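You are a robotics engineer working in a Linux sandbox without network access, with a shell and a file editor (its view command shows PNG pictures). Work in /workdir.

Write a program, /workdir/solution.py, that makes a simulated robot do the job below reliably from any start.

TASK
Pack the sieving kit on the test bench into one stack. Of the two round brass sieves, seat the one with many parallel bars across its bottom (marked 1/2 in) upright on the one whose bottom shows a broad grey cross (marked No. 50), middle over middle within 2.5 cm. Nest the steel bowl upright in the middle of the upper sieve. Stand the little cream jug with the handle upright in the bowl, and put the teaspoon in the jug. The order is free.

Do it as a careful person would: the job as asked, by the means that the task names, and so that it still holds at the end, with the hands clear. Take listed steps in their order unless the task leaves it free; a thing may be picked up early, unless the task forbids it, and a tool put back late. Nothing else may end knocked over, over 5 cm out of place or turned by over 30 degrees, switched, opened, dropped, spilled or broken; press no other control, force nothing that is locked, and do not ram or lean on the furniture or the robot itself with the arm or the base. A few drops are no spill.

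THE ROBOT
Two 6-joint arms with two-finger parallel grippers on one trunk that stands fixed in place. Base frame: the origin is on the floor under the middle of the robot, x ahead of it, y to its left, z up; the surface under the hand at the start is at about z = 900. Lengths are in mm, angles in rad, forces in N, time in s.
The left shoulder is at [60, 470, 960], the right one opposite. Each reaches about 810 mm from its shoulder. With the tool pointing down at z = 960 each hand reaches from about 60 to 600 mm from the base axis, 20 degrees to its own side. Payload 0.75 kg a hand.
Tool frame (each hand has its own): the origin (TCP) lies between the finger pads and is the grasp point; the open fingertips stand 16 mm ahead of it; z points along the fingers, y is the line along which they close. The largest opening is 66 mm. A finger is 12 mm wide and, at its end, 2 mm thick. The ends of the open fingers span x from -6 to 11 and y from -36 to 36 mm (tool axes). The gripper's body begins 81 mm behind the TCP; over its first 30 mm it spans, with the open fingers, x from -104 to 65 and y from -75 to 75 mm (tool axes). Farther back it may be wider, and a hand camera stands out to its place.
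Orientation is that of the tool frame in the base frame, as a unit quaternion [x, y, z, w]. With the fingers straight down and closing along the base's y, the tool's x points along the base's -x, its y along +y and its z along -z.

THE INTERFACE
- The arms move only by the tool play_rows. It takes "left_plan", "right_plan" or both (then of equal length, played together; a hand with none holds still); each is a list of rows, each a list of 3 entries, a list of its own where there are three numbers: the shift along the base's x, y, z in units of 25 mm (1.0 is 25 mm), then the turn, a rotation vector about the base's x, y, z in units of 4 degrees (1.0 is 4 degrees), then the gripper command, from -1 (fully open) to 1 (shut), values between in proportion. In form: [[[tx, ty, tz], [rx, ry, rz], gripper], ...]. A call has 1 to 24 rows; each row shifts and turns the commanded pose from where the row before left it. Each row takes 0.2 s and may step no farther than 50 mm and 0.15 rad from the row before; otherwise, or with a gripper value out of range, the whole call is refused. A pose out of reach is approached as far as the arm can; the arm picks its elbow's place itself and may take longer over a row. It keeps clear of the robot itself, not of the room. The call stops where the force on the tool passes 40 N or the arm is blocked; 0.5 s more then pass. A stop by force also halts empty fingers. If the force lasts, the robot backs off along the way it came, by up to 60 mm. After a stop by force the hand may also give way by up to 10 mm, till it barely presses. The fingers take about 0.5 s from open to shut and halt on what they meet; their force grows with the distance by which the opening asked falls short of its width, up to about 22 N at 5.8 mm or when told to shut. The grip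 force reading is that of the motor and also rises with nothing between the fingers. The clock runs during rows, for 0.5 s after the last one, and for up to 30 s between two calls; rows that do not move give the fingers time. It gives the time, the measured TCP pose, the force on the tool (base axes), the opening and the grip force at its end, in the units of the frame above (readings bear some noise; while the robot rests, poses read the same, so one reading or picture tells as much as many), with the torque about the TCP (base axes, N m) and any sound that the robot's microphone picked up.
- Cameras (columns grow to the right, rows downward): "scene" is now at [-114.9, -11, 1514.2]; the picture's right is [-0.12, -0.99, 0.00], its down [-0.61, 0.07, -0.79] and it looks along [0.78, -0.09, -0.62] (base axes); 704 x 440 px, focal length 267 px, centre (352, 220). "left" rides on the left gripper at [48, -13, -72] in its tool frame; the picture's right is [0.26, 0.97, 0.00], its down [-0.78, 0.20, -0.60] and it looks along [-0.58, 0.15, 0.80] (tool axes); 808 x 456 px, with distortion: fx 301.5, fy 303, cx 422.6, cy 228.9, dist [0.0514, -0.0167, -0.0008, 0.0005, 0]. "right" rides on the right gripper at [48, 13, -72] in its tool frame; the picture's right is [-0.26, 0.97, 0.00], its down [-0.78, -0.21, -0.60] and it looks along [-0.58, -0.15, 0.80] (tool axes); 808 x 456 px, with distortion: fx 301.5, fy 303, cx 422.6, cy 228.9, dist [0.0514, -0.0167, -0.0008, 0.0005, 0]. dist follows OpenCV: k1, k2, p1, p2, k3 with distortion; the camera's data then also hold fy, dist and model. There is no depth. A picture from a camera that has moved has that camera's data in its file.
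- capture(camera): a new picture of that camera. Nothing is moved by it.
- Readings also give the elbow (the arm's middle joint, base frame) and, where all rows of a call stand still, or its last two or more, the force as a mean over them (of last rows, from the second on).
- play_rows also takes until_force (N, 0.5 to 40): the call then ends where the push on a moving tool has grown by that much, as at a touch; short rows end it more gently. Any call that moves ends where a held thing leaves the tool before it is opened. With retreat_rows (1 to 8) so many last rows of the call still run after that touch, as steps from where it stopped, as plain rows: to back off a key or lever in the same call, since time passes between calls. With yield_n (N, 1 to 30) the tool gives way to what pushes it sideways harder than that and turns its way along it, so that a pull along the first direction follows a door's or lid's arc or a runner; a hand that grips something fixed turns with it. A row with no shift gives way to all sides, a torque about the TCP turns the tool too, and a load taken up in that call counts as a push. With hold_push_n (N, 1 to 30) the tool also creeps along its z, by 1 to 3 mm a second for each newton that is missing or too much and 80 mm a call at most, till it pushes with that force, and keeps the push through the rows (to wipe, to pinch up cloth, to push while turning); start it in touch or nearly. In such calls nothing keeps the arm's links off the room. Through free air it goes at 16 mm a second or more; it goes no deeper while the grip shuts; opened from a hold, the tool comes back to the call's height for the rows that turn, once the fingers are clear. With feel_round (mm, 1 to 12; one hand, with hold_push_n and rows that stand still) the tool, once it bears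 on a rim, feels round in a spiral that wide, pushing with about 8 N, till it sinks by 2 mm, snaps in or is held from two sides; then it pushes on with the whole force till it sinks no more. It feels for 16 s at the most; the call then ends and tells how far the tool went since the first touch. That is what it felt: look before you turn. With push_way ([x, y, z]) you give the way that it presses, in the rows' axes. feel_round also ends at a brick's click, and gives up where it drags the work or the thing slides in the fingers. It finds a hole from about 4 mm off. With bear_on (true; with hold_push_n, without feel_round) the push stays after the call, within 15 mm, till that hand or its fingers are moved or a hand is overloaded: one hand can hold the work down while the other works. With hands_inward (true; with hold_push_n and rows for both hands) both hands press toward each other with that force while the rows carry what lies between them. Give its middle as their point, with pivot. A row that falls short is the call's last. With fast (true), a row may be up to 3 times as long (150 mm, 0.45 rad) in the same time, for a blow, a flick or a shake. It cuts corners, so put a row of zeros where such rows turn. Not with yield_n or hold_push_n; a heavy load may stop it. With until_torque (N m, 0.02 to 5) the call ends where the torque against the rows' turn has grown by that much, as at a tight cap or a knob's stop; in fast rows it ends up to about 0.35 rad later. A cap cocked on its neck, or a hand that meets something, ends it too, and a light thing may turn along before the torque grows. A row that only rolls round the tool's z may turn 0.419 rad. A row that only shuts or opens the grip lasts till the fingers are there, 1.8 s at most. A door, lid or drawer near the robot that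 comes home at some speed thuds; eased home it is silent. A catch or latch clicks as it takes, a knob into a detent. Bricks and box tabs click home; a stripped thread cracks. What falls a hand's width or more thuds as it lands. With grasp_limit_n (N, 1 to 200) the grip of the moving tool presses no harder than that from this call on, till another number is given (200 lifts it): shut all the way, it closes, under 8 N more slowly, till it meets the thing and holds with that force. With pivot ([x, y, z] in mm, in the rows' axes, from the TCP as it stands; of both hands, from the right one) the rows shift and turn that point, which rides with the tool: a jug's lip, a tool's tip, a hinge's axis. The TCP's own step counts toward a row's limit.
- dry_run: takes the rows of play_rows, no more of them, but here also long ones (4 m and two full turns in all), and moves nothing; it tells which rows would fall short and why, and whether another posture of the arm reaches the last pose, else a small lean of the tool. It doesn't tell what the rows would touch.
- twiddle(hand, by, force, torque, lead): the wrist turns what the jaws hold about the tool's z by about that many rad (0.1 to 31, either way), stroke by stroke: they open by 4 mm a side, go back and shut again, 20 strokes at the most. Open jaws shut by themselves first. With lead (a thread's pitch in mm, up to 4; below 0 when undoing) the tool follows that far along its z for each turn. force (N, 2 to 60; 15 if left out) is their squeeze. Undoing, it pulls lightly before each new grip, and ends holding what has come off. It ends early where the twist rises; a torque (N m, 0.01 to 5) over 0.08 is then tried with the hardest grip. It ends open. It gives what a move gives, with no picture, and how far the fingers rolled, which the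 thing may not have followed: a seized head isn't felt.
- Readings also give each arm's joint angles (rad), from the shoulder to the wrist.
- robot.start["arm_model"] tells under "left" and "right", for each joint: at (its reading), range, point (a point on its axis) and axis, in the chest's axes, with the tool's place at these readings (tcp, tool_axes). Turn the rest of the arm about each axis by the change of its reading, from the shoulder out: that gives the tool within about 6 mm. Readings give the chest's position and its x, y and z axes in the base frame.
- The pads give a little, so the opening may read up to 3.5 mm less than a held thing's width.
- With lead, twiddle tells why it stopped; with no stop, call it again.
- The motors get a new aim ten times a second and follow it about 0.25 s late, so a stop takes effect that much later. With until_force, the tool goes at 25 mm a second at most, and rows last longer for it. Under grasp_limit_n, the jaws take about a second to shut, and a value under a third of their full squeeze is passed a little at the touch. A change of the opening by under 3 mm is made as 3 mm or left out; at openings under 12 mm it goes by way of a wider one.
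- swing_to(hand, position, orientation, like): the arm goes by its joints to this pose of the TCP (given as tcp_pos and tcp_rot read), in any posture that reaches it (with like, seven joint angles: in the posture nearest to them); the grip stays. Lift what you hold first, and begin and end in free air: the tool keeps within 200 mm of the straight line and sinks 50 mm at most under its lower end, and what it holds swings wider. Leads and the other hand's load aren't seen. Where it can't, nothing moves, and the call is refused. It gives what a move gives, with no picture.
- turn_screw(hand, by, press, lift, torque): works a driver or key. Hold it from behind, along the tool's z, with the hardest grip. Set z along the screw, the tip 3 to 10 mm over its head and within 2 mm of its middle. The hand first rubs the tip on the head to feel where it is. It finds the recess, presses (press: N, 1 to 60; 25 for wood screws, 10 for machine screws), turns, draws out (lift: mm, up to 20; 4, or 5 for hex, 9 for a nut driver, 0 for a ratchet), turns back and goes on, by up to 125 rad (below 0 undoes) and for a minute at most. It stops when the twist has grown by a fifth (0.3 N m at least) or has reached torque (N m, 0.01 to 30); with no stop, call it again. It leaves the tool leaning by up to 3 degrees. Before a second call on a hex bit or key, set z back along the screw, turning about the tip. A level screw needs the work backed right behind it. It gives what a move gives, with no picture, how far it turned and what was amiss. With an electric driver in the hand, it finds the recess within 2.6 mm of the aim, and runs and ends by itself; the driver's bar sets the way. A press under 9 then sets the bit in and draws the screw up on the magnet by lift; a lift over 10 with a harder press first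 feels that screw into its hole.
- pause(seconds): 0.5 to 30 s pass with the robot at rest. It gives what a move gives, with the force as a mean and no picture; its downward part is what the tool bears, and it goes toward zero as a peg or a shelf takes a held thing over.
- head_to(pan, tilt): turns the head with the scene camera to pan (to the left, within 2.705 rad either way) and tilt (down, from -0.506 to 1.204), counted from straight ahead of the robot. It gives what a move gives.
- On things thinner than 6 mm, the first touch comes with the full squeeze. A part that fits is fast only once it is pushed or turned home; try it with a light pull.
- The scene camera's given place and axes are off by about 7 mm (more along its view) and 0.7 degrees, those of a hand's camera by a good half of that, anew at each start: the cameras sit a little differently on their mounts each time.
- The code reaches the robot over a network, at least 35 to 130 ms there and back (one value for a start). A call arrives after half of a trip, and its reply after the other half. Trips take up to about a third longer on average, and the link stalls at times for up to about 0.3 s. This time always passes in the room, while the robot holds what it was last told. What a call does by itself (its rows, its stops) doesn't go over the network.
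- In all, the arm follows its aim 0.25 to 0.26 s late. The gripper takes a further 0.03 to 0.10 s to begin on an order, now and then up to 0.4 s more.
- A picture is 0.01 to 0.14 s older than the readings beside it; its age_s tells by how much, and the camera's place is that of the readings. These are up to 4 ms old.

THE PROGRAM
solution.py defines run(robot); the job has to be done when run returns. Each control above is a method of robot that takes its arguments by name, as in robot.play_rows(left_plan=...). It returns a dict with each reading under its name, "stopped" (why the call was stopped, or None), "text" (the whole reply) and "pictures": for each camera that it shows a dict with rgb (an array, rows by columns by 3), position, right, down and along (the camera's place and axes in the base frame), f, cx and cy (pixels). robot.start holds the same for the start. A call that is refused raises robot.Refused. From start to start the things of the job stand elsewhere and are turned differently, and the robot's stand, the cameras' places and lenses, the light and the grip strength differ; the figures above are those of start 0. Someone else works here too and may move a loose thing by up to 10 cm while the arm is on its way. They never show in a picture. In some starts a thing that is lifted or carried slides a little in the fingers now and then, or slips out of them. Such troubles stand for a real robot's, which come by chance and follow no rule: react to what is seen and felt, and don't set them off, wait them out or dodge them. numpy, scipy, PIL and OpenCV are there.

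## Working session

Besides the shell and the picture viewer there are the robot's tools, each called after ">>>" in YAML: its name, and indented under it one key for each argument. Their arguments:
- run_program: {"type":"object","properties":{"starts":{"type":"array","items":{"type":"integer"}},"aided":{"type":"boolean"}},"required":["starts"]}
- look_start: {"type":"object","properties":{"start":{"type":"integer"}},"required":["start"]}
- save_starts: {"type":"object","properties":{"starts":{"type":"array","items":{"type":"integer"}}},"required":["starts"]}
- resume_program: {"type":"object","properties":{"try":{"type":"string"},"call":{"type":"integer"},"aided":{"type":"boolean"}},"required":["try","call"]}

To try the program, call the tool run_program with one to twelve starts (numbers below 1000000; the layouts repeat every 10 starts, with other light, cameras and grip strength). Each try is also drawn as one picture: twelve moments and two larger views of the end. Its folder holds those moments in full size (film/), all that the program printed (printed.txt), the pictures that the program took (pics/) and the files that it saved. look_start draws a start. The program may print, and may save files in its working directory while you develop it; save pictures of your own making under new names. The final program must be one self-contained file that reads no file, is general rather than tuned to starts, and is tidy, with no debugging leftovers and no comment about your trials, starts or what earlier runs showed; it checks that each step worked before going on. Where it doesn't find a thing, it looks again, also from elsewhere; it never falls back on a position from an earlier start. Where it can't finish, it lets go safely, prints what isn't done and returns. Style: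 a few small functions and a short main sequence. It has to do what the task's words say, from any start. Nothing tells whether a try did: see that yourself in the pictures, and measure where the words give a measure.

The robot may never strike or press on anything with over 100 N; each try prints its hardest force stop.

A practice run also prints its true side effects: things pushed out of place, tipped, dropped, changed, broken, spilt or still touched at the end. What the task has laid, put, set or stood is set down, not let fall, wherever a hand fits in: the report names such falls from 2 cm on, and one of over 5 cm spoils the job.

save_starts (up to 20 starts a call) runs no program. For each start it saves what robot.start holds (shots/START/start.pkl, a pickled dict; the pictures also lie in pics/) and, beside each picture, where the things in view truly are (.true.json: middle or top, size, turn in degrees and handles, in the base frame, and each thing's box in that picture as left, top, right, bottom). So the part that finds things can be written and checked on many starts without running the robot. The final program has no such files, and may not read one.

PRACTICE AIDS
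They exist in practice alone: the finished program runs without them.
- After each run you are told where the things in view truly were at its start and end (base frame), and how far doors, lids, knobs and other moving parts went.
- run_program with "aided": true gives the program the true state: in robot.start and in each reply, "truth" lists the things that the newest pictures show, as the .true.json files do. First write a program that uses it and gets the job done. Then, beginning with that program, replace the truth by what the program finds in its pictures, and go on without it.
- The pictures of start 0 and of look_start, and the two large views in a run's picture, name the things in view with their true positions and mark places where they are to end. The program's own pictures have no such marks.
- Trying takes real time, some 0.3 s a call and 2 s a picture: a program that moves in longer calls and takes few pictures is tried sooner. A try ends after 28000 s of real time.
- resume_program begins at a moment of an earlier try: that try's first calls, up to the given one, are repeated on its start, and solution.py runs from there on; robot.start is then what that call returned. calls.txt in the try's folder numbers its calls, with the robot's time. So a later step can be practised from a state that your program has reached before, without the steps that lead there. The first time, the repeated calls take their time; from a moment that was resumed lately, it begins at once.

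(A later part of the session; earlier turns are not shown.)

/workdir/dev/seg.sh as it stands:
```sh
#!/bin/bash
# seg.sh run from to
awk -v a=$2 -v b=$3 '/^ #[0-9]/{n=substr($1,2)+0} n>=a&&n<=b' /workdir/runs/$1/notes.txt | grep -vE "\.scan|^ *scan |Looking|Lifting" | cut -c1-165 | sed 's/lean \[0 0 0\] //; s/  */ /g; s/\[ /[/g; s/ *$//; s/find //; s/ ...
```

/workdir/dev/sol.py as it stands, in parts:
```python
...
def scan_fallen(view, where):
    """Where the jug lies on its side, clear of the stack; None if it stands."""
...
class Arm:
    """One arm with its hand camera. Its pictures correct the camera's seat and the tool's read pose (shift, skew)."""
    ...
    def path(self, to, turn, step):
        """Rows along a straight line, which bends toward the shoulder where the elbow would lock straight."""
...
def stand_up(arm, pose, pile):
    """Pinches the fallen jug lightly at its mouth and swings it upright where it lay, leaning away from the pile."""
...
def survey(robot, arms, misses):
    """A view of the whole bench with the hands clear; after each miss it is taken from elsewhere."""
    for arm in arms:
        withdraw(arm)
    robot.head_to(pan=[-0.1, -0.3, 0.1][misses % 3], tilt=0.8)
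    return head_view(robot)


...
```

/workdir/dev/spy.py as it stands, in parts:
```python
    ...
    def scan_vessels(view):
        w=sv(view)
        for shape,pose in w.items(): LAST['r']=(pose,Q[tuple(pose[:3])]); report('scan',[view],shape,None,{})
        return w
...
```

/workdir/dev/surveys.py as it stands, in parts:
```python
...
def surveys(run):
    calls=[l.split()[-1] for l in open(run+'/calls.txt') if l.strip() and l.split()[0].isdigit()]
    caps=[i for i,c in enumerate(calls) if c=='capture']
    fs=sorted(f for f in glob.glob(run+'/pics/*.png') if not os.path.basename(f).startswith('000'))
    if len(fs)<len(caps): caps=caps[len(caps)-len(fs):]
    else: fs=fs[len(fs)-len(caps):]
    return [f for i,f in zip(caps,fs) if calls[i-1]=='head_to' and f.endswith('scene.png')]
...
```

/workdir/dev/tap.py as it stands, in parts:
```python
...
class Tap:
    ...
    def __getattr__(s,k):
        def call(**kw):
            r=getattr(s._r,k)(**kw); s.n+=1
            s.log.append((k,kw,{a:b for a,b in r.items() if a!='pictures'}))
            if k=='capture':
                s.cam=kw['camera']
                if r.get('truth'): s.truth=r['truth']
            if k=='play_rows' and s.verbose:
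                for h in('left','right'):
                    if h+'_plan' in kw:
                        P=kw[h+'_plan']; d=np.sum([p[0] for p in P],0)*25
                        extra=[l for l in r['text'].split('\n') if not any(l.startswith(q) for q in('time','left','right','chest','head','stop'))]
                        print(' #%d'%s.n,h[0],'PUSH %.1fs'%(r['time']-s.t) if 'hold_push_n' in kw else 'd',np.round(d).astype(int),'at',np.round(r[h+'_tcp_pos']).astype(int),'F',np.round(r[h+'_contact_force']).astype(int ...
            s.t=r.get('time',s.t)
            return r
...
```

View /tmp/m.png

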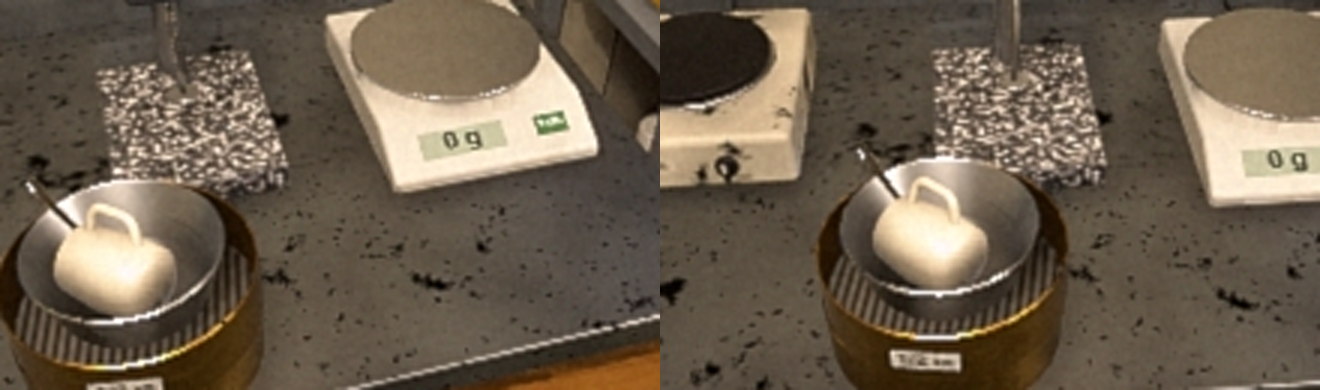

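>>> run_program:
  starts: [257,258,259,260,261,262]

```text
start 257: the program ran to its end; ended at 236 s after 158 calls; force stops 0; side effects: none; picture: runs/084_start257/film.png
truly, at the start (base frame, mm): test sieve middle [455.0, 266.0, 926.0], turned 178.0 degrees; test sieve middle [484.0, 40.0, 926.0], turned 89.0 degrees; weighing bowl middle [452.0, -395.0, 930.0], turned 92.0 degrees; creamer jug middle [465.0, -216.0, 937.0], turned 4.0 degrees; teaspoon middle [460.0, -115.0, 907.0], turned 0.0 degrees; pan of damp stone middle [460.0, 490.0, 952.0], turned -87.0 degrees; pan of damp stone middle [460.0, 490.0, 917.0], turned -90.0 degrees; tin of asphalt binder middle [460.0, 660.0, 927.0], turned 0.0 degrees; sample cup middle [610.0, 490.0, 955.0], turned 0.0 degrees; asphalt core middle [460.0, 770.0, 931.0], turned 0.0 degrees; gauge plunger middle [705.0, -50.0, 1093.0], slid to -0.0 (shut 0.0, open 75.0); bench balance tare key middle [599.0, -405.0, 938.0], slid to -0.0 (shut 0.0, open 3.0); sample oven door middle [545.0, 823.0, 1137.0], turned to 0.0 degrees (shut 0.0, open 110.0)
truly, at the end (base frame, mm): test sieve middle [476.0, 36.0, 978.0], turned 145.0 degrees; test sieve middle [484.0, 40.0, 926.0], turned 89.0 degrees; weighing bowl middle [482.0, 42.0, 986.0], turned 105.0 degrees; creamer jug middle [489.0, 49.0, 997.0], turned 22.0 degrees; teaspoon middle [483.0, 58.0, 1022.0], turned -111.0 degrees; pan of damp stone middle [460.0, 490.0, 952.0], turned -87.0 degrees; pan of damp stone middle [460.0, 490.0, 917.0], turned -90.0 degrees; tin of asphalt binder middle [460.0, 660.0, 927.0], turned 0.0 degrees; sample cup middle [610.0, 490.0, 955.0], turned 0.0 degrees; bench balance tare key middle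 [599.0, -405.0, 938.0], slid to -0.0 (shut 0.0, open 3.0); sample oven power switch middle [556.0, 715.0, 957.0], turned to -12.0 degrees (shut -12.0, open 12.0)
truly, parts that move: gauge plunger slides from 0 (shut) to 75 (open) mm: -0 at the start, -0 to -0 on the way, -0 at the end; bench balance tare key slides from 0 (shut) to 3 (open) mm: -0 at the start, -0 to -0 on the way, -0 at the end; sample oven door turns from 0 (shut) to 110 (open) degrees: 0 at the start, 0 to 0 on the way, 0 at the end; sample oven power switch turns from -12 (shut) to 12 (open) degrees: -12 at the start, -12 to -12 on the way, -12 at the end; hot plate dial turns from 0 (shut) to 140 (open) degrees: 0 at the start, 0 to 0 on the way, 0 at the end; bags drawer slides from 0 (shut) to 368 (open) mm: 0 at the start, 0 to 0 on the way, 0 at the end

start 258: the program ran to its end; ended at 231 s after 159 calls; force stops 0; side effects: none; picture: runs/084_start258/film.png
truly, at the start (base frame, mm): test sieve middle [422.0, 214.0, 926.0], turned -94.0 degrees; test sieve middle [395.0, -25.0, 926.0], turned -95.0 degrees; weighing bowl middle [389.0, -426.0, 930.0], turned -84.0 degrees; creamer jug middle [412.0, -250.0, 937.0], turned 0.0 degrees; teaspoon middle [410.0, -165.0, 907.0], turned 0.0 degrees; pan of damp stone middle [410.0, 440.0, 952.0], turned -87.0 degrees; pan of damp stone middle [410.0, 440.0, 917.0], turned -90.0 degrees; tin of asphalt binder middle [410.0, 610.0, 927.0], turned 0.0 degrees; sample cup middle [560.0, 440.0, 955.0], turned 0.0 degrees; sample oven power switch middle [506.0, 665.0, 957.0], turned to -12.0 degrees (shut -12.0, open 12.0); asphalt core middle [410.0, 720.0, 931.0], turned 0.0 degrees; sample oven door middle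 [495.0, 773.0, 1137.0], turned to 0.0 degrees (shut 0.0, open 110.0); bench balance tare key middle [549.0, -455.0, 938.0], slid to -0.0 (shut 0.0, open 3.0); gauge plunger middle [655.0, -100.0, 1093.0], slid to -0.0 (shut 0.0, open 75.0)
truly, at the end (base frame, mm): test sieve middle [391.0, -30.0, 978.0], turned -111.0 degrees; test sieve middle [395.0, -25.0, 926.0], turned -95.0 degrees; weighing bowl middle [386.0, -28.0, 986.0], turned -37.0 degrees; creamer jug middle [398.0, -22.0, 997.0], turned 21.0 degrees; teaspoon middle [394.0, -13.0, 1022.0], turned -114.0 degrees; pan of damp stone middle [410.0, 440.0, 952.0], turned -87.0 degrees; pan of damp stone middle [410.0, 440.0, 917.0], turned -90.0 degrees; tin of asphalt binder middle [410.0, 610.0, 927.0], turned 0.0 degrees; bench balance tare key middle [549.0, -455.0, 938.0], slid to -0.0 (shut 0.0, open 3.0); asphalt core middle [410.0, 720.0, 931.0], turned 0.0 degrees; sample cup middle [560.0, 440.0, 955.0], turned 0.0 degrees; sample oven power switch middle [506.0, 665.0, 957.0], turned to -12.0 degrees (shut -12.0, open 12.0); sample oven door middle [495.0, 773.0, 1137.0], turned to 0.0 degrees (shut 0.0, open 110.0)
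truly, parts that move: sample oven power switch turns from -12 (shut) to 12 (open) degrees: -12 at the start, -12 to -12 on the way, -12 at the end; sample oven door turns from 0 (shut) to 110 (open) degrees: 0 at the start, 0 to 0 on the way, 0 at the end; bench balance tare key slides from 0 (shut) to 3 (open) mm: -0 at the start, -0 to -0 on the way, -0 at the end; gauge plunger slides from 0 (shut) to 75 (open) mm: -0 at the start, -0 to -0 on the way, -0 at the end; hot plate dial turns from 0 (shut) to 140 (open) degrees: 0 at the start, 0 to 0 on the way, 0 at the end; bags drawer slides from 0 (shut) to 368 (open) mm: 0 at the start, 0 to 0 on the way, 0 at the end

start 259: the program ran to its end; ended at 225 s after 159 calls; force stops 0; side effects: none; picture: runs/084_start259/film.png
truly, at the start (base frame, mm): test sieve middle [515.0, 219.0, 926.0], turned -3.0 degrees; test sieve middle [492.0, -19.0, 926.0], turned -82.0 degrees; weighing bowl middle [458.0, -425.0, 930.0], turned 93.0 degrees; creamer jug middle [462.0, -250.0, 937.0], turned 0.0 degrees; teaspoon middle [460.0, -165.0, 907.0], turned 0.0 degrees; pan of damp stone middle [460.0, 440.0, 952.0], turned -87.0 degrees; pan of damp stone middle [460.0, 440.0, 917.0], turned -90.0 degrees; tin of asphalt binder middle [460.0, 610.0, 927.0], turned 0.0 degrees; asphalt core middle [460.0, 720.0, 931.0], turned 0.0 degrees; sample cup middle [610.0, 440.0, 955.0], turned 0.0 degrees; sample oven power switch middle [556.0, 665.0, 957.0], turned to -12.0 degrees (shut -12.0, open 12.0); sample oven door middle [545.0, 773.0, 1137.0], turned to 0.0 degrees (shut 0.0, open 110.0); gauge plunger middle [705.0, -100.0, 1093.0], slid to -0.0 (shut 0.0, open 75.0)
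truly, at the end (base frame, mm): test sieve middle [490.0, -19.0, 978.0], turned -38.0 degrees; test sieve middle [492.0, -19.0, 926.0], turned -82.0 degrees; weighing bowl middle [494.0, -20.0, 986.0], turned 114.0 degrees; creamer jug middle [502.0, -16.0, 997.0], turned 20.0 degrees; teaspoon middle [498.0, -7.0, 1022.0], turned -121.0 degrees; pan of damp stone middle [460.0, 440.0, 952.0], turned -87.0 degrees; pan of damp stone middle [460.0, 440.0, 917.0], turned -90.0 degrees; tin of asphalt binder middle [460.0, 610.0, 927.0], turned 0.0 degrees; asphalt core middle [460.0, 720.0, 931.0], turned 0.0 degrees; sample oven power switch middle [556.0, 665.0, 957.0], turned to -12.0 degrees (shut -12.0, open 12.0); bench balance tare key middle [599.0, -455.0, 938.0], slid to -0.0 (shut 0.0, open 3.0); sample cup middle [610.0, 440.0, 955.0], turned 0.0 degrees; sample oven door middle [545.0, 773.0, 1137.0], turned to 0.0 degrees (shut 0.0, open 110.0)
truly, parts that move: sample oven power switch turns from -12 (shut) to 12 (open) degrees: -12 at the start, -12 to -12 on the way, -12 at the end; sample oven door turns from 0 (shut) to 110 (open) degrees: 0 at the start, 0 to 0 on the way, 0 at the end; gauge plunger slides from 0 (shut) to 75 (open) mm: -0 at the start, -0 to -0 on the way, -0 at the end; bench balance tare key slides from 0 (shut) to 3 (open) mm: -0 at the start, -0 to -0 on the way, -0 at the end; hot plate dial turns from 0 (shut) to 140 (open) degrees: 0 at the start, 0 to 0 on the way, 0 at the end; bags drawer slides from 0 (shut) to 368 (open) mm: 0 at the start, 0 to 0 on the way, 0 at the end

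start 260: the program ran to its end; ended at 236 s after 158 calls; force stops 0; side effects: none; picture: runs/084_start260/film.png
truly, at the start (base frame, mm): test sieve middle [447.0, 255.0, 926.0], turned 179.0 degrees; test sieve middle [450.0, 13.0, 926.0], turned 0.0 degrees; weighing bowl middle [445.0, -297.0, 930.0], turned 0.0 degrees; creamer jug middle [412.0, -200.0, 937.0], turned 0.0 degrees; teaspoon middle [410.0, -115.0, 907.0], turned 0.0 degrees; pan of damp stone middle [410.0, 490.0, 952.0], turned -87.0 degrees; pan of damp stone middle [410.0, 490.0, 917.0], turned -90.0 degrees; tin of asphalt binder middle [410.0, 660.0, 927.0], turned 0.0 degrees; sample cup middle [560.0, 490.0, 955.0], turned 0.0 degrees; sample oven power switch middle [506.0, 715.0, 957.0], turned to -12.0 degrees (shut -12.0, open 12.0); asphalt core middle [410.0, 770.0, 931.0], turned 0.0 degrees; gauge plunger middle [655.0, -50.0, 1093.0], slid to -0.0 (shut 0.0, open 75.0); bench balance tare key middle [549.0, -405.0, 938.0], slid to -0.0 (shut 0.0, open 3.0); sample oven door middle [495.0, 823.0, 1137.0], turned to 0.0 degrees (shut 0.0, open 110.0); hot plate dial middle [584.0, 235.0, 939.0], turned to 0.0 degrees (shut 0.0, open 140.0)
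truly, at the end (base frame, mm): test sieve middle [447.0, 10.0, 978.0], turned 133.0 degrees; test sieve middle [450.0, 13.0, 926.0], turned 0.0 degrees; weighing bowl middle [443.0, 17.0, 986.0], turned 4.0 degrees; creamer jug middle [451.0, 22.0, 997.0], turned 18.0 degrees; teaspoon middle [448.0, 30.0, 1022.0], turned -111.0 degrees; pan of damp stone middle [410.0, 490.0, 952.0], turned -87.0 degrees; pan of damp stone middle [410.0, 490.0, 917.0], turned -90.0 degrees; tin of asphalt binder middle [410.0, 660.0, 927.0], turned 0.0 degrees; sample cup middle [560.0, 490.0, 955.0], turned 0.0 degrees; bench balance tare key middle [549.0, -405.0, 938.0], slid to -0.0 (shut 0.0, open 3.0); sample oven door middle [495.0, 823.0, 1137.0], turned to 0.0 degrees (shut 0.0, open 110.0)
truly, parts that move: sample oven power switch turns from -12 (shut) to 12 (open) degrees: -12 at the start, -12 to -12 on the way, -12 at the end; gauge plunger slides from 0 (shut) to 75 (open) mm: -0 at the start, -0 to -0 on the way, -0 at the end; bench balance tare key slides from 0 (shut) to 3 (open) mm: -0 at the start, -0 to -0 on the way, -0 at the end; sample oven door turns from 0 (shut) to 110 (open) degrees: 0 at the start, 0 to 0 on the way, 0 at the end; hot plate dial turns from 0 (shut) to 140 (open) degrees: 0 at the start, 0 to 0 on the way, 0 at the end; bags drawer slides from 0 (shut) to 368 (open) mm: 0 at the start, 0 to 0 on the way, 0 at the end

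start 261: the program ran to its end; ended at 233 s after 158 calls; force stops 0; side effects: none; picture: runs/084_start261/film.png
truly, at the start (base frame, mm): test sieve middle [427.0, 249.0, 926.0], turned 179.0 degrees; test sieve middle [430.0, 30.0, 926.0], turned 0.0 degrees; weighing bowl middle [400.0, -377.0, 930.0], turned -115.0 degrees; creamer jug middle [381.0, -224.0, 937.0], turned 3.0 degrees; teaspoon middle [410.0, -115.0, 907.0], turned 0.0 degrees; pan of damp stone middle [410.0, 490.0, 952.0], turned -87.0 degrees; pan of damp stone middle [410.0, 490.0, 917.0], turned -90.0 degrees; tin of asphalt binder middle [410.0, 660.0, 927.0], turned 0.0 degrees; sample cup middle [560.0, 490.0, 955.0], turned 0.0 degrees; gauge plunger middle [655.0, -50.0, 1093.0], slid to -0.0 (shut 0.0, open 75.0); asphalt core middle [410.0, 770.0, 931.0], turned 0.0 degrees; bench balance tare key middle [549.0, -405.0, 938.0], slid to -0.0 (shut 0.0, open 3.0); sample oven door middle [495.0, 823.0, 1137.0], turned to 0.0 degrees (shut 0.0, open 110.0); hot plate dial middle [584.0, 235.0, 939.0], turned to 0.0 degrees (shut 0.0, open 140.0)
truly, at the end (base frame, mm): test sieve middle [424.0, 28.0, 978.0], turned 152.0 degrees; test sieve middle [430.0, 30.0, 926.0], turned 0.0 degrees; weighing bowl middle [423.0, 27.0, 986.0], turned -91.0 degrees; creamer jug middle [430.0, 31.0, 997.0], turned 23.0 degrees; teaspoon middle [424.0, 40.0, 1022.0], turned -104.0 degrees; pan of damp stone middle [410.0, 490.0, 952.0], turned -87.0 degrees; pan of damp stone middle [410.0, 490.0, 917.0], turned -90.0 degrees; tin of asphalt binder middle [410.0, 660.0, 927.0], turned 0.0 degrees; sample cup middle [560.0, 490.0, 955.0], turned 0.0 degrees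; bench balance tare key middle [549.0, -405.0, 938.0], slid to -0.0 (shut 0.0, open 3.0); asphalt core middle [410.0, 770.0, 931.0], turned 0.0 degrees; sample oven door middle [495.0, 823.0, 1137.0], turned to 0.0 degrees (shut 0.0, open 110.0)
truly, parts that move: gauge plunger slides from 0 (shut) to 75 (open) mm: -0 at the start, -0 to -0 on the way, -0 at the end; bench balance tare key slides from 0 (shut) to 3 (open) mm: -0 at the start, -0 to -0 on the way, -0 at the end; sample oven door turns from 0 (shut) to 110 (open) degrees: 0 at the start, 0 to 0 on the way, 0 at the end; hot plate dial turns from 0 (shut) to 140 (open) degrees: 0 at the start, 0 to 0 on the way, 0 at the end; bags drawer slides from 0 (shut) to 368 (open) mm: 0 at the start, 0 to 0 on the way, 0 at the end; sample oven power switch turns from -12 (shut) to 12 (open) degrees: -12 at the start, -12 to -12 on the way, -12 at the end

start 262: the program ran to its end; ended at 244 s after 159 calls; force stops 0; side effects: none; picture: runs/084_start262/film.png
truly, at the start (base frame, mm): test sieve middle [480.0, 210.0, 926.0], turned 0.0 degrees; test sieve middle [442.0, -18.0, 926.0], turned -85.0 degrees; weighing bowl middle [438.0, -396.0, 930.0], turned 172.0 degrees; creamer jug middle [394.0, -242.0, 937.0], turned 98.0 degrees; teaspoon middle [460.0, -165.0, 907.0], turned 0.0 degrees; pan of damp stone middle [460.0, 440.0, 952.0], turned -87.0 degrees; pan of damp stone middle [460.0, 440.0, 917.0], turned -90.0 degrees; tin of asphalt binder middle [460.0, 610.0, 927.0], turned 0.0 degrees; asphalt core middle [460.0, 720.0, 931.0], turned 0.0 degrees; sample cup middle [610.0, 440.0, 955.0], turned 0.0 degrees; sample oven power switch middle [556.0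, 665.0, 957.0], turned to -12.0 degrees (shut -12.0, open 12.0); sample oven door middle [545.0, 773.0, 1137.0], turned to 0.0 degrees (shut 0.0, open 110.0); gauge plunger middle [705.0, -100.0, 1093.0], slid to -0.0 (shut 0.0, open 75.0)
truly, at the end (base frame, mm): test sieve middle [441.0, -23.0, 978.0], turned 10.0 degrees; test sieve middle [442.0, -18.0, 926.0], turned -85.0 degrees; weighing bowl middle [441.0, -24.0, 986.0], turned -141.0 degrees; creamer jug middle [441.0, -14.0, 997.0], turned 80.0 degrees; teaspoon middle [451.0, -16.0, 1022.0], turned -140.0 degrees; pan of damp stone middle [460.0, 440.0, 952.0], turned -87.0 degrees; pan of damp stone middle [460.0, 440.0, 917.0], turned -90.0 degrees; tin of asphalt binder middle [460.0, 610.0, 927.0], turned 0.0 degrees; asphalt core middle [460.0, 720.0, 931.0], turned 0.0 degrees; sample oven power switch middle [556.0, 665.0, 957.0], turned to -12.0 degrees (shut -12.0, open 12.0); bench balance tare key middle [599.0, -455.0, 938.0], slid to -0.0 (shut 0.0, open 3.0); sample cup middle [610.0, 440.0, 955.0], turned 0.0 degrees; sample oven door middle [545.0, 773.0, 1137.0], turned to 0.0 degrees (shut 0.0, open 110.0)
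truly, parts that move: sample oven power switch turns from -12 (shut) to 12 (open) degrees: -12 at the start, -12 to -12 on the way, -12 at the end; sample oven door turns from 0 (shut) to 110 (open) degrees: 0 at the start, 0 to 0 on the way, 0 at the end; gauge plunger slides from 0 (shut) to 75 (open) mm: -0 at the start, -0 to -0 on the way, -0 at the end; bench balance tare key slides from 0 (shut) to 3 (open) mm: -0 at the start, -0 to -0 on the way, -0 at the end; hot plate dial turns from 0 (shut) to 140 (open) degrees: 0 at the start, 0 to 0 on the way, 0 at the end; bags drawer slides from 0 (shut) to 368 (open) mm: 0 at the start, 0 to 0 on the way, 0 at the end
```

View /workdir/runs/083_start251/film.png

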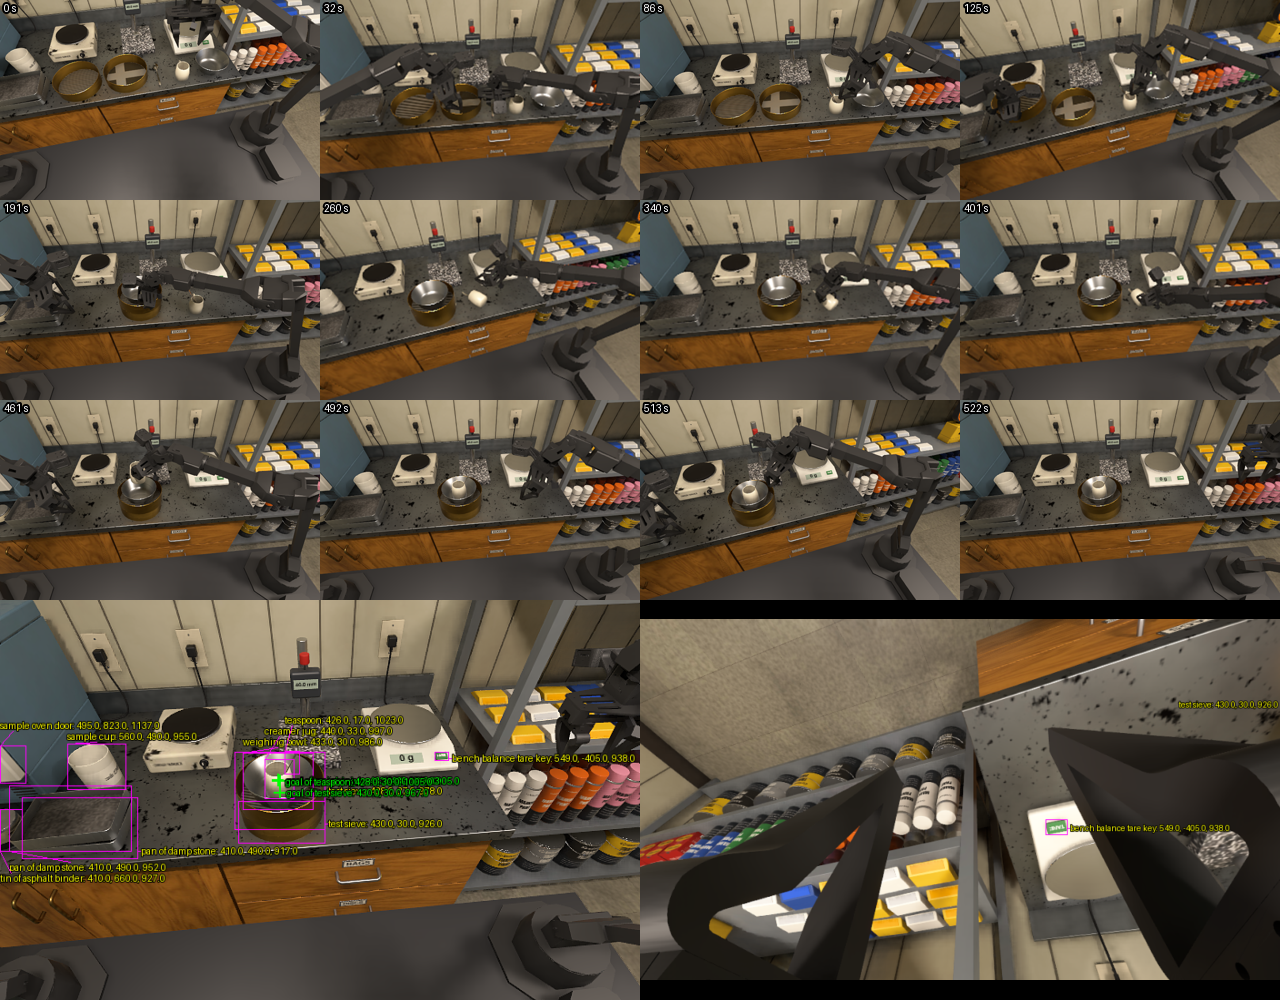

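```bash
cd /workdir; python3 - <<'E'
import cv2,numpy as np,glob,sys
sys.path.insert(0,'dev'); from surveys import surveys
s=surveys('runs/083_start251'); print([f[-13:-10] for f in s])
T=[]
for f in s:
    t=cv2.resize(cv2.imread(f)[130:270,190:530],None,fx=1.25,fy=1.25,interpolation=cv2.INTER_CUBIC); cv2.putText(t,f[-13:-10],(4,16),0,.5,(0,255,255)); T.append(t)
while len(T)%3: T.append(0*T[0])
cv2.imwrite('/tmp/m.png',np.vstack([np.hstack(T[k:k+3]) for k in range(0,len(T),3)]))
E
```

```text
['004', '065', '082', '121', '158', '181', '204', '223', '245', '267', '287', '307', '327', '361', '370', '386']
```

View /tmp/m.png

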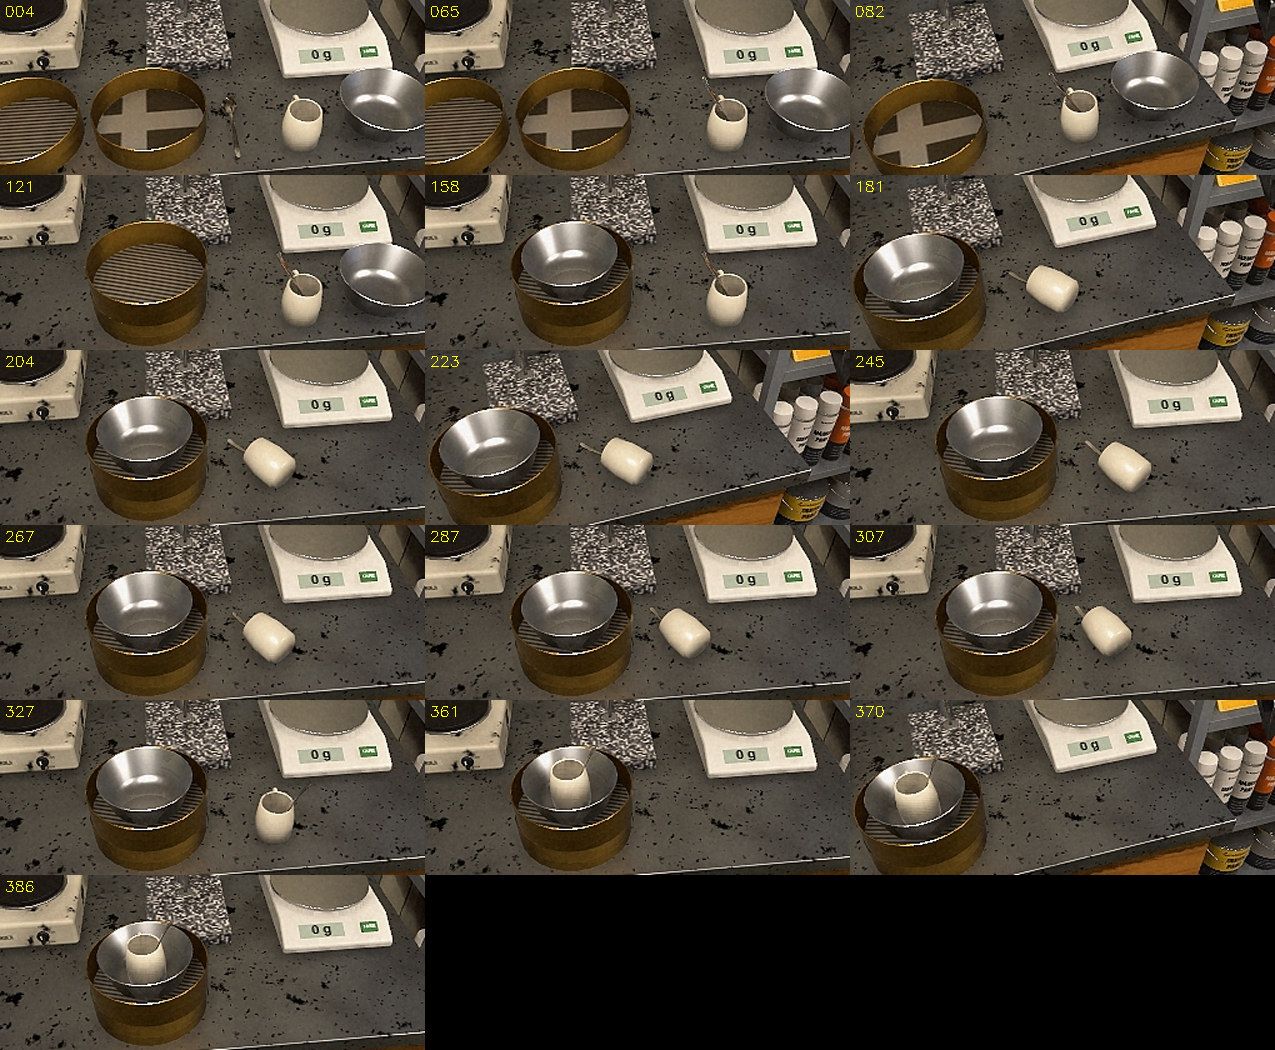

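```bash
cd /workdir; grep -n head_to runs/083_start251/calls.txt | tr '\n' ' '; cat > solution.py <<'E'
import sys; sys.path.insert(0,'/workdir/dev')
import spy, sol, tap
tap.Tap.jug=True
def run(robot):
    def main(robot):
        readings = dict(robot.start)
        arms = [sol.Arm(robot, name, readings) for name in ('left', 'right')]
        for k in range(3):
            try:
                view = sol.survey(robot, arms, 0); where = sol.scan_vessels(view); f = sol.scan_fallen(view, where); print('fallen', f)
                if f is None: break
                sol.stand_up(arms[1], f, where[sol.CROSS])
            except sol.Setback as e: print(e)
    sol.run=main
    spy.run(robot)
E
sed -i "s/if Tap.jug and P\[-1\]\[2\]>0.9 else/if Tap.jug and h=='right' else/" dev/tap.py
```

```text
3:3 4.6 s head_to 54:54 81.8 s head_to 69:69 102.7 s head_to 105:105 153.1 s head_to 139:139 205.0 s head_to 161:161 234.0 s head_to 182:182 264.7 s head_to 200:200 291.6 s head_to 221:221 321.5 s head_to 242:242 351.5 s head_to 261:261 379.8 s head_to 280:280 408.8 s head_to 299:299 437.2 s head_to 333:333 485.4 s head_to 342:342 499.2 s head_to 358:358 521.7 s head_to 
```

>>> resume_program:
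  try: "083_start251"
  call: 160
  aided: true

```text
start 251: the program ran to its end; ended at 317 s after 60 calls; force stops 0; side effects: creamer jug tipped; picture: runs/085_start251/film.png
truly, at the start (base frame, mm): test sieve middle [427.0, 249.0, 926.0], turned 179.0 degrees; test sieve middle [430.0, 30.0, 926.0], turned 0.0 degrees; weighing bowl middle [400.0, -377.0, 930.0], turned -115.0 degrees; creamer jug middle [381.0, -224.0, 937.0], turned 3.0 degrees; teaspoon middle [410.0, -115.0, 907.0], turned 0.0 degrees; pan of damp stone middle [410.0, 490.0, 952.0], turned -87.0 degrees; pan of damp stone middle [410.0, 490.0, 917.0], turned -90.0 degrees; tin of asphalt binder middle [410.0, 660.0, 927.0], turned 0.0 degrees; sample cup middle [560.0, 490.0, 955.0], turned 0.0 degrees; asphalt core middle [410.0, 770.0, 931.0], turned 0.0 degrees; bench balance tare key middle [549.0, -405.0, 938.0], slid to -0.0 (shut 0.0, open 3.0); gauge plunger middle [655.0, -50.0, 1093.0], slid to -0.0 (shut 0.0, open 75.0); sample oven door middle [495.0, 823.0, 1137.0], turned to 0.0 degrees (shut 0.0, open 110.0); hot plate dial middle [584.0, 235.0, 939.0], turned to 0.0 degrees (shut 0.0, open 140.0)
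truly, at the end (base frame, mm): test sieve middle [428.0, 27.0, 978.0], turned 162.0 degrees; test sieve middle [430.0, 30.0, 926.0], turned 0.0 degrees; weighing bowl middle [433.0, 30.0, 986.0], turned -92.0 degrees; creamer jug middle [446.0, -173.0, 925.0], turned -59.0 degrees; teaspoon middle [480.0, -141.0, 909.0], turned -153.0 degrees; gauge plunger middle [655.0, -50.0, 1093.0], slid to -0.0 (shut 0.0, open 75.0); pan of damp stone middle [410.0, 490.0, 952.0], turned -87.0 degrees; pan of damp stone middle [410.0, 490.0, 917.0], turned -90.0 degrees; core height gauge middle [680.0, -50.0, 1040.0], turned -90.0 degrees; bench balance middle [660.0, -340.0, 929.0], turned -90.0 degrees; tin of asphalt binder middle [410.0, 660.0, 927.0], turned 0.0 degrees; bags drawer middle [490.0, -150.0, 696.0], slid to 0.0 (shut 0.0, open 368.0); sample cup middle [560.0, 490.0, 955.0], turned 0.0 degrees; asphalt core middle [410.0, 770.0, 931.0], turned 0.0 degrees; sample oven door middle [495.0, 823.0, 1137.0], turned to 0.0 degrees (shut 0.0, open 110.0)
truly, parts that move: bench balance tare key slides from 0 (shut) to 3 (open) mm: -0 at the start, -0 to -0 on the way, -0 at the end; gauge plunger slides from 0 (shut) to 75 (open) mm: -0 at the start, -0 to -0 on the way, -0 at the end; sample oven door turns from 0 (shut) to 110 (open) degrees: 0 at the start, 0 to 0 on the way, 0 at the end; hot plate dial turns from 0 (shut) to 140 (open) degrees: 0 at the start, 0 to 0 on the way, 0 at the end; bags drawer slides from 0 (shut) to 368 (open) mm: 0 at the start, 0 to 0 on the way, 0 at the end
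```

```bash
cd /workdir; dev/seg.sh 085_start251 0 42 | cut -c1-175 | sed 's/gap //'; ls runs/085_start251/film runs/085_start251/v*r.jpg | tr '\n' ' '
```

```text
== survey []
fallen [406.95906772 -187.13825093 900. 0. 0.
 3.86959628]
== stand_up [right]
 #3 r d [94 230 -71] at [342 -247 1102] F [-11 -9 -8] 65.6 ([402, -194, 925], 86) ([428, -164, 909], 7)
 #4 r d [5 6 -52] at [350 -237 1055] F [2 0 7] 65.6 ([402, -194, 925], 86) ([428, -164, 909], 7)
 [r5] fallen jug q0.71 [397 -185 892] d[-10 2 -8] lean [0 0 397] ERR [3 -2 5] true [393 -184 888] tilt 86 yaw -50.0
 #6 r d [69 69 -52] at [418 -169 996] F [-14 -14 -7] 65.6 ([402, -194, 925], 86) ([428, -164, 909], 7)
 #7 r d [2 1 6] at [419 -168 1001] F [-14 -13 -7] 65.6 ([402, -194, 925], 86) ([428, -164, 909], 7)
 [r8] fallen jug q0.47 [396 -192 901] d[-1 -6 9] lean [0 0 401] ERR [2 -8 13] true [393 -184 888] tilt 86 yaw -50.0
 #9 r d [-1 -5 -25] at [419 -170 983] F [1 2 5] 65.6 ([402, -194, 925], 86) ([428, -164, 909], 7)
 #10 r d [-1 -3 -7] at [418 -173 976] F [2 2 6] 65.6 ([402, -194, 925], 86) ([428, -164, 909], 7)
 #11 r d [0 0 -20] at [418 -174 955] F [3 2 6] 65.6 ([402, -194, 925], 86) ([428, -164, 909], 7)
 #12 r d [0 1 -19] at [418 -172 937] F [3 3 6] 65.6 ([402, -194, 925], 86) ([428, -164, 909], 7)
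 #13 r d [0 0 0] at [418 -172 934] F [-7 -6 2] 59.7 ([402, -195, 925], 88) ([427, -165, 909], 10)
 #14 r d [-11 -9 32] at [406 -181 950] F [13 10 -2] 59.4 ([394, -201, 936], 74) ([422, -169, 929], 13)
 #15 r d [-10 -10 31] at [396 -192 983] F [13 9 -2] 59.4 ([391, -207, 963], 48) ([416, -178, 973], 36)
 #16 r d [-8 -6 -14] at [392 -195 976] F [12 10 -2] 59.4 ([391, -210, 954], 38) ([415, -182, 971], 47)
== let_go [right]
 #17 r d [0 0 0] at [392 -195 979] F [11 9 -2] 65.9 ([419, -185, 925], 86) ([450, -155, 909], 9)
 #18 r d [0 0 30] at [391 -196 1003] F [1 2 -10] 65.9 ([419, -185, 925], 86) ([450, -155, 909], 9)
 #19 r d [1 1 51] at [393 -195 1054] F [3 1 -10] 65.9 ([419, -185, 925], 86) ([450, -155, 909], 9)
== survey []
 #20 r d [0 0 36] at [395 -193 1089] F [2 1 -9] 65.9 ([419, -185, 925], 86) ([450, -155, 909], 9)
 #21 r d [-145 -277 71] at [247 -470 1176] F [-7 0 -12] 65.9 ([419, -185, 925], 86) ([450, -155, 909], 9)
fallen [4.26679053e+02 -1.77495919e+02 9.00000000e+02 0.00000000e+00
 0.00000000e+00 5.14403574e-01]
== stand_up [right]
 #24 r d [110 254 -76] at [355 -220 1098] F [-12 -11 -9] 65.9 ([419, -185, 925], 86) ([450, -155, 909], 9)
 #25 r d [2 3 -48] at [360 -215 1052] F [4 3 6] 65.9 ([419, -185, 925], 86) ([450, -155, 909], 9)
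 [r26] fallen jug q0.69 [416 -175 893] d[-10 2 -7] lean [0 0 30] ERR [5 -1 5] true [411 -174 888] tilt 86 yaw -56.0
 #27 r d [81 54 -50] at [438 -162 1000] F [-17 -13 -7] 65.9 ([419, -185, 925], 86) ([450, -155, 909], 9)
 [r28] fallen jug q0.47 [413 -181 903] d[-3 -6 10] lean [0 0 33] ERR [2 -7 15] true [411 -174 888] tilt 86 yaw -56.0
 #29 r d [0 -3 -22] at [438 -166 977] F [-19 -14 -6] 65.9 ([419, -185, 925], 86) ([450, -155, 909], 9)
 #30 r d [-1 1 -19] at [440 -164 963] F [3 2 6] 65.9 ([419, -185, 925], 86) ([450, -155, 909], 9)
 #31 r d [-2 -1 -25] at [437 -166 937] F [2 2 5] 65.9 ([419, -185, 925], 86) ([450, -155, 909], 9)
 #32 r d [0 0 0] at [436 -165 937] F [-11 -10 0] 60.8 ([419, -185, 925], 86) ([450, -155, 909], 9)
 #33 r d [-11 -8 31] at [426 -173 950] F [14 12 0] 60.2 ([411, -191, 937], 79) ([447, -158, 924], 2)
 #34 r d [-13 -8 33] at [415 -181 985] F [13 10 -2] 60.2 ([405, -195, 965], 54) ([433, -164, 971], 30)
 #35 r d [-10 -6 -14] at [408 -185 977] F [12 11 -3] 60.2 ([400, -195, 951], 40) ([426, -166, 967], 44)
== let_go [right]
 #36 r d [0 0 0] at [407 -184 980] F [10 9 -1] 65.9 ([434, -176, 925], 86) ([464, -144, 909], 11)
 #37 r d [0 0 30] at [405 -186 1004] F [3 -1 -7] 65.9 ([434, -176, 925], 86) ([464, -144, 909], 11)
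 #38 r d [2 2 51] at [408 -182 1053] F [1 2 -8] 65.9 ([434, -176, 925], 86) ([464, -144, 909], 11)
== survey []
 #39 r d [0 0 37] at [408 -181 1090] F [0 2 -9] 65.9 ([434, -176, 925], 86) ([464, -144, 909], 11)
 #40 r d [-158 -289 70] at [249 -470 1175] F [-5 0 -11] 65.9 ([434, -176, 925], 86) ([464, -144, 909], 11)
fallen [439.81478752 -170.02501186 900. 0. 0.
 3.70224867]
== stand_up [right]
runs/085_start251/v005r.jpg runs/085_start251/v008r.jpg runs/085_start251/v026r.jpg runs/085_start251/v028r.jpg runs/085_start251/v045r.jpg runs/085_start251/v048r.jpg  runs/085_start251/film: 00_0s.png 01_26s.png 02_52s.png 03_69s.png 04_90s.png 05_107s.png 06_139s.png 07_167s.png 08_204s.png 09_234s.png 10_280s.png 11_317s.png 
```

```bash
cd /workdir && cp solution.py dev/stub_standup.py && cp dev/sol_v12.py solution.py && cmp dev/sol.py dev/sol_v12.py && wc solution.py && ls && ls dev | head -80
```

```text
  962  5924 45827 solution.py
dev
pics
runs
shots
solution.py
start0
__pycache__
cam.py
cases.pkl
cases.py
crop.py
digest.py
dv.py
efit.py
endure.py
fing.py
mock.py
mont.py
mot.py
one.py
probe1.py
probe2.py
refit.py
regress.py
seg.sh
sol.py
sol_v1.py
sol_v10.py
sol_v11.py
sol_v12.py
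sol_v12a.py
sol_v2.py
sol_v3.py
sol_v4.py
sol_v5.py
sol_v6.py
sol_v7.py
sol_v8.py
sol_v9.py
spoonset.pkl
spoonset0.pkl
spy.py
stub_standup.py
surveys.py
t1.py
t10.py
t11.py
t12.py
t13.py
t14.py
t15.py
t16.py
t17.py
t18.py
t19.py
t2.py
t20.py
t21.py
t22.py
t23.py
t24.py
t25.py
t26.py
t27.py
t28.py
t29.py
t3.py
t30.py
t31.py
t32.py
t33.py
t34.py
t35.py
t36.py
t37.py
t38.py
t39.py
t4.py
t40.py
t41.py
t42.py
t43.py
t44.py
t45.py
t46.py
t5.py
```

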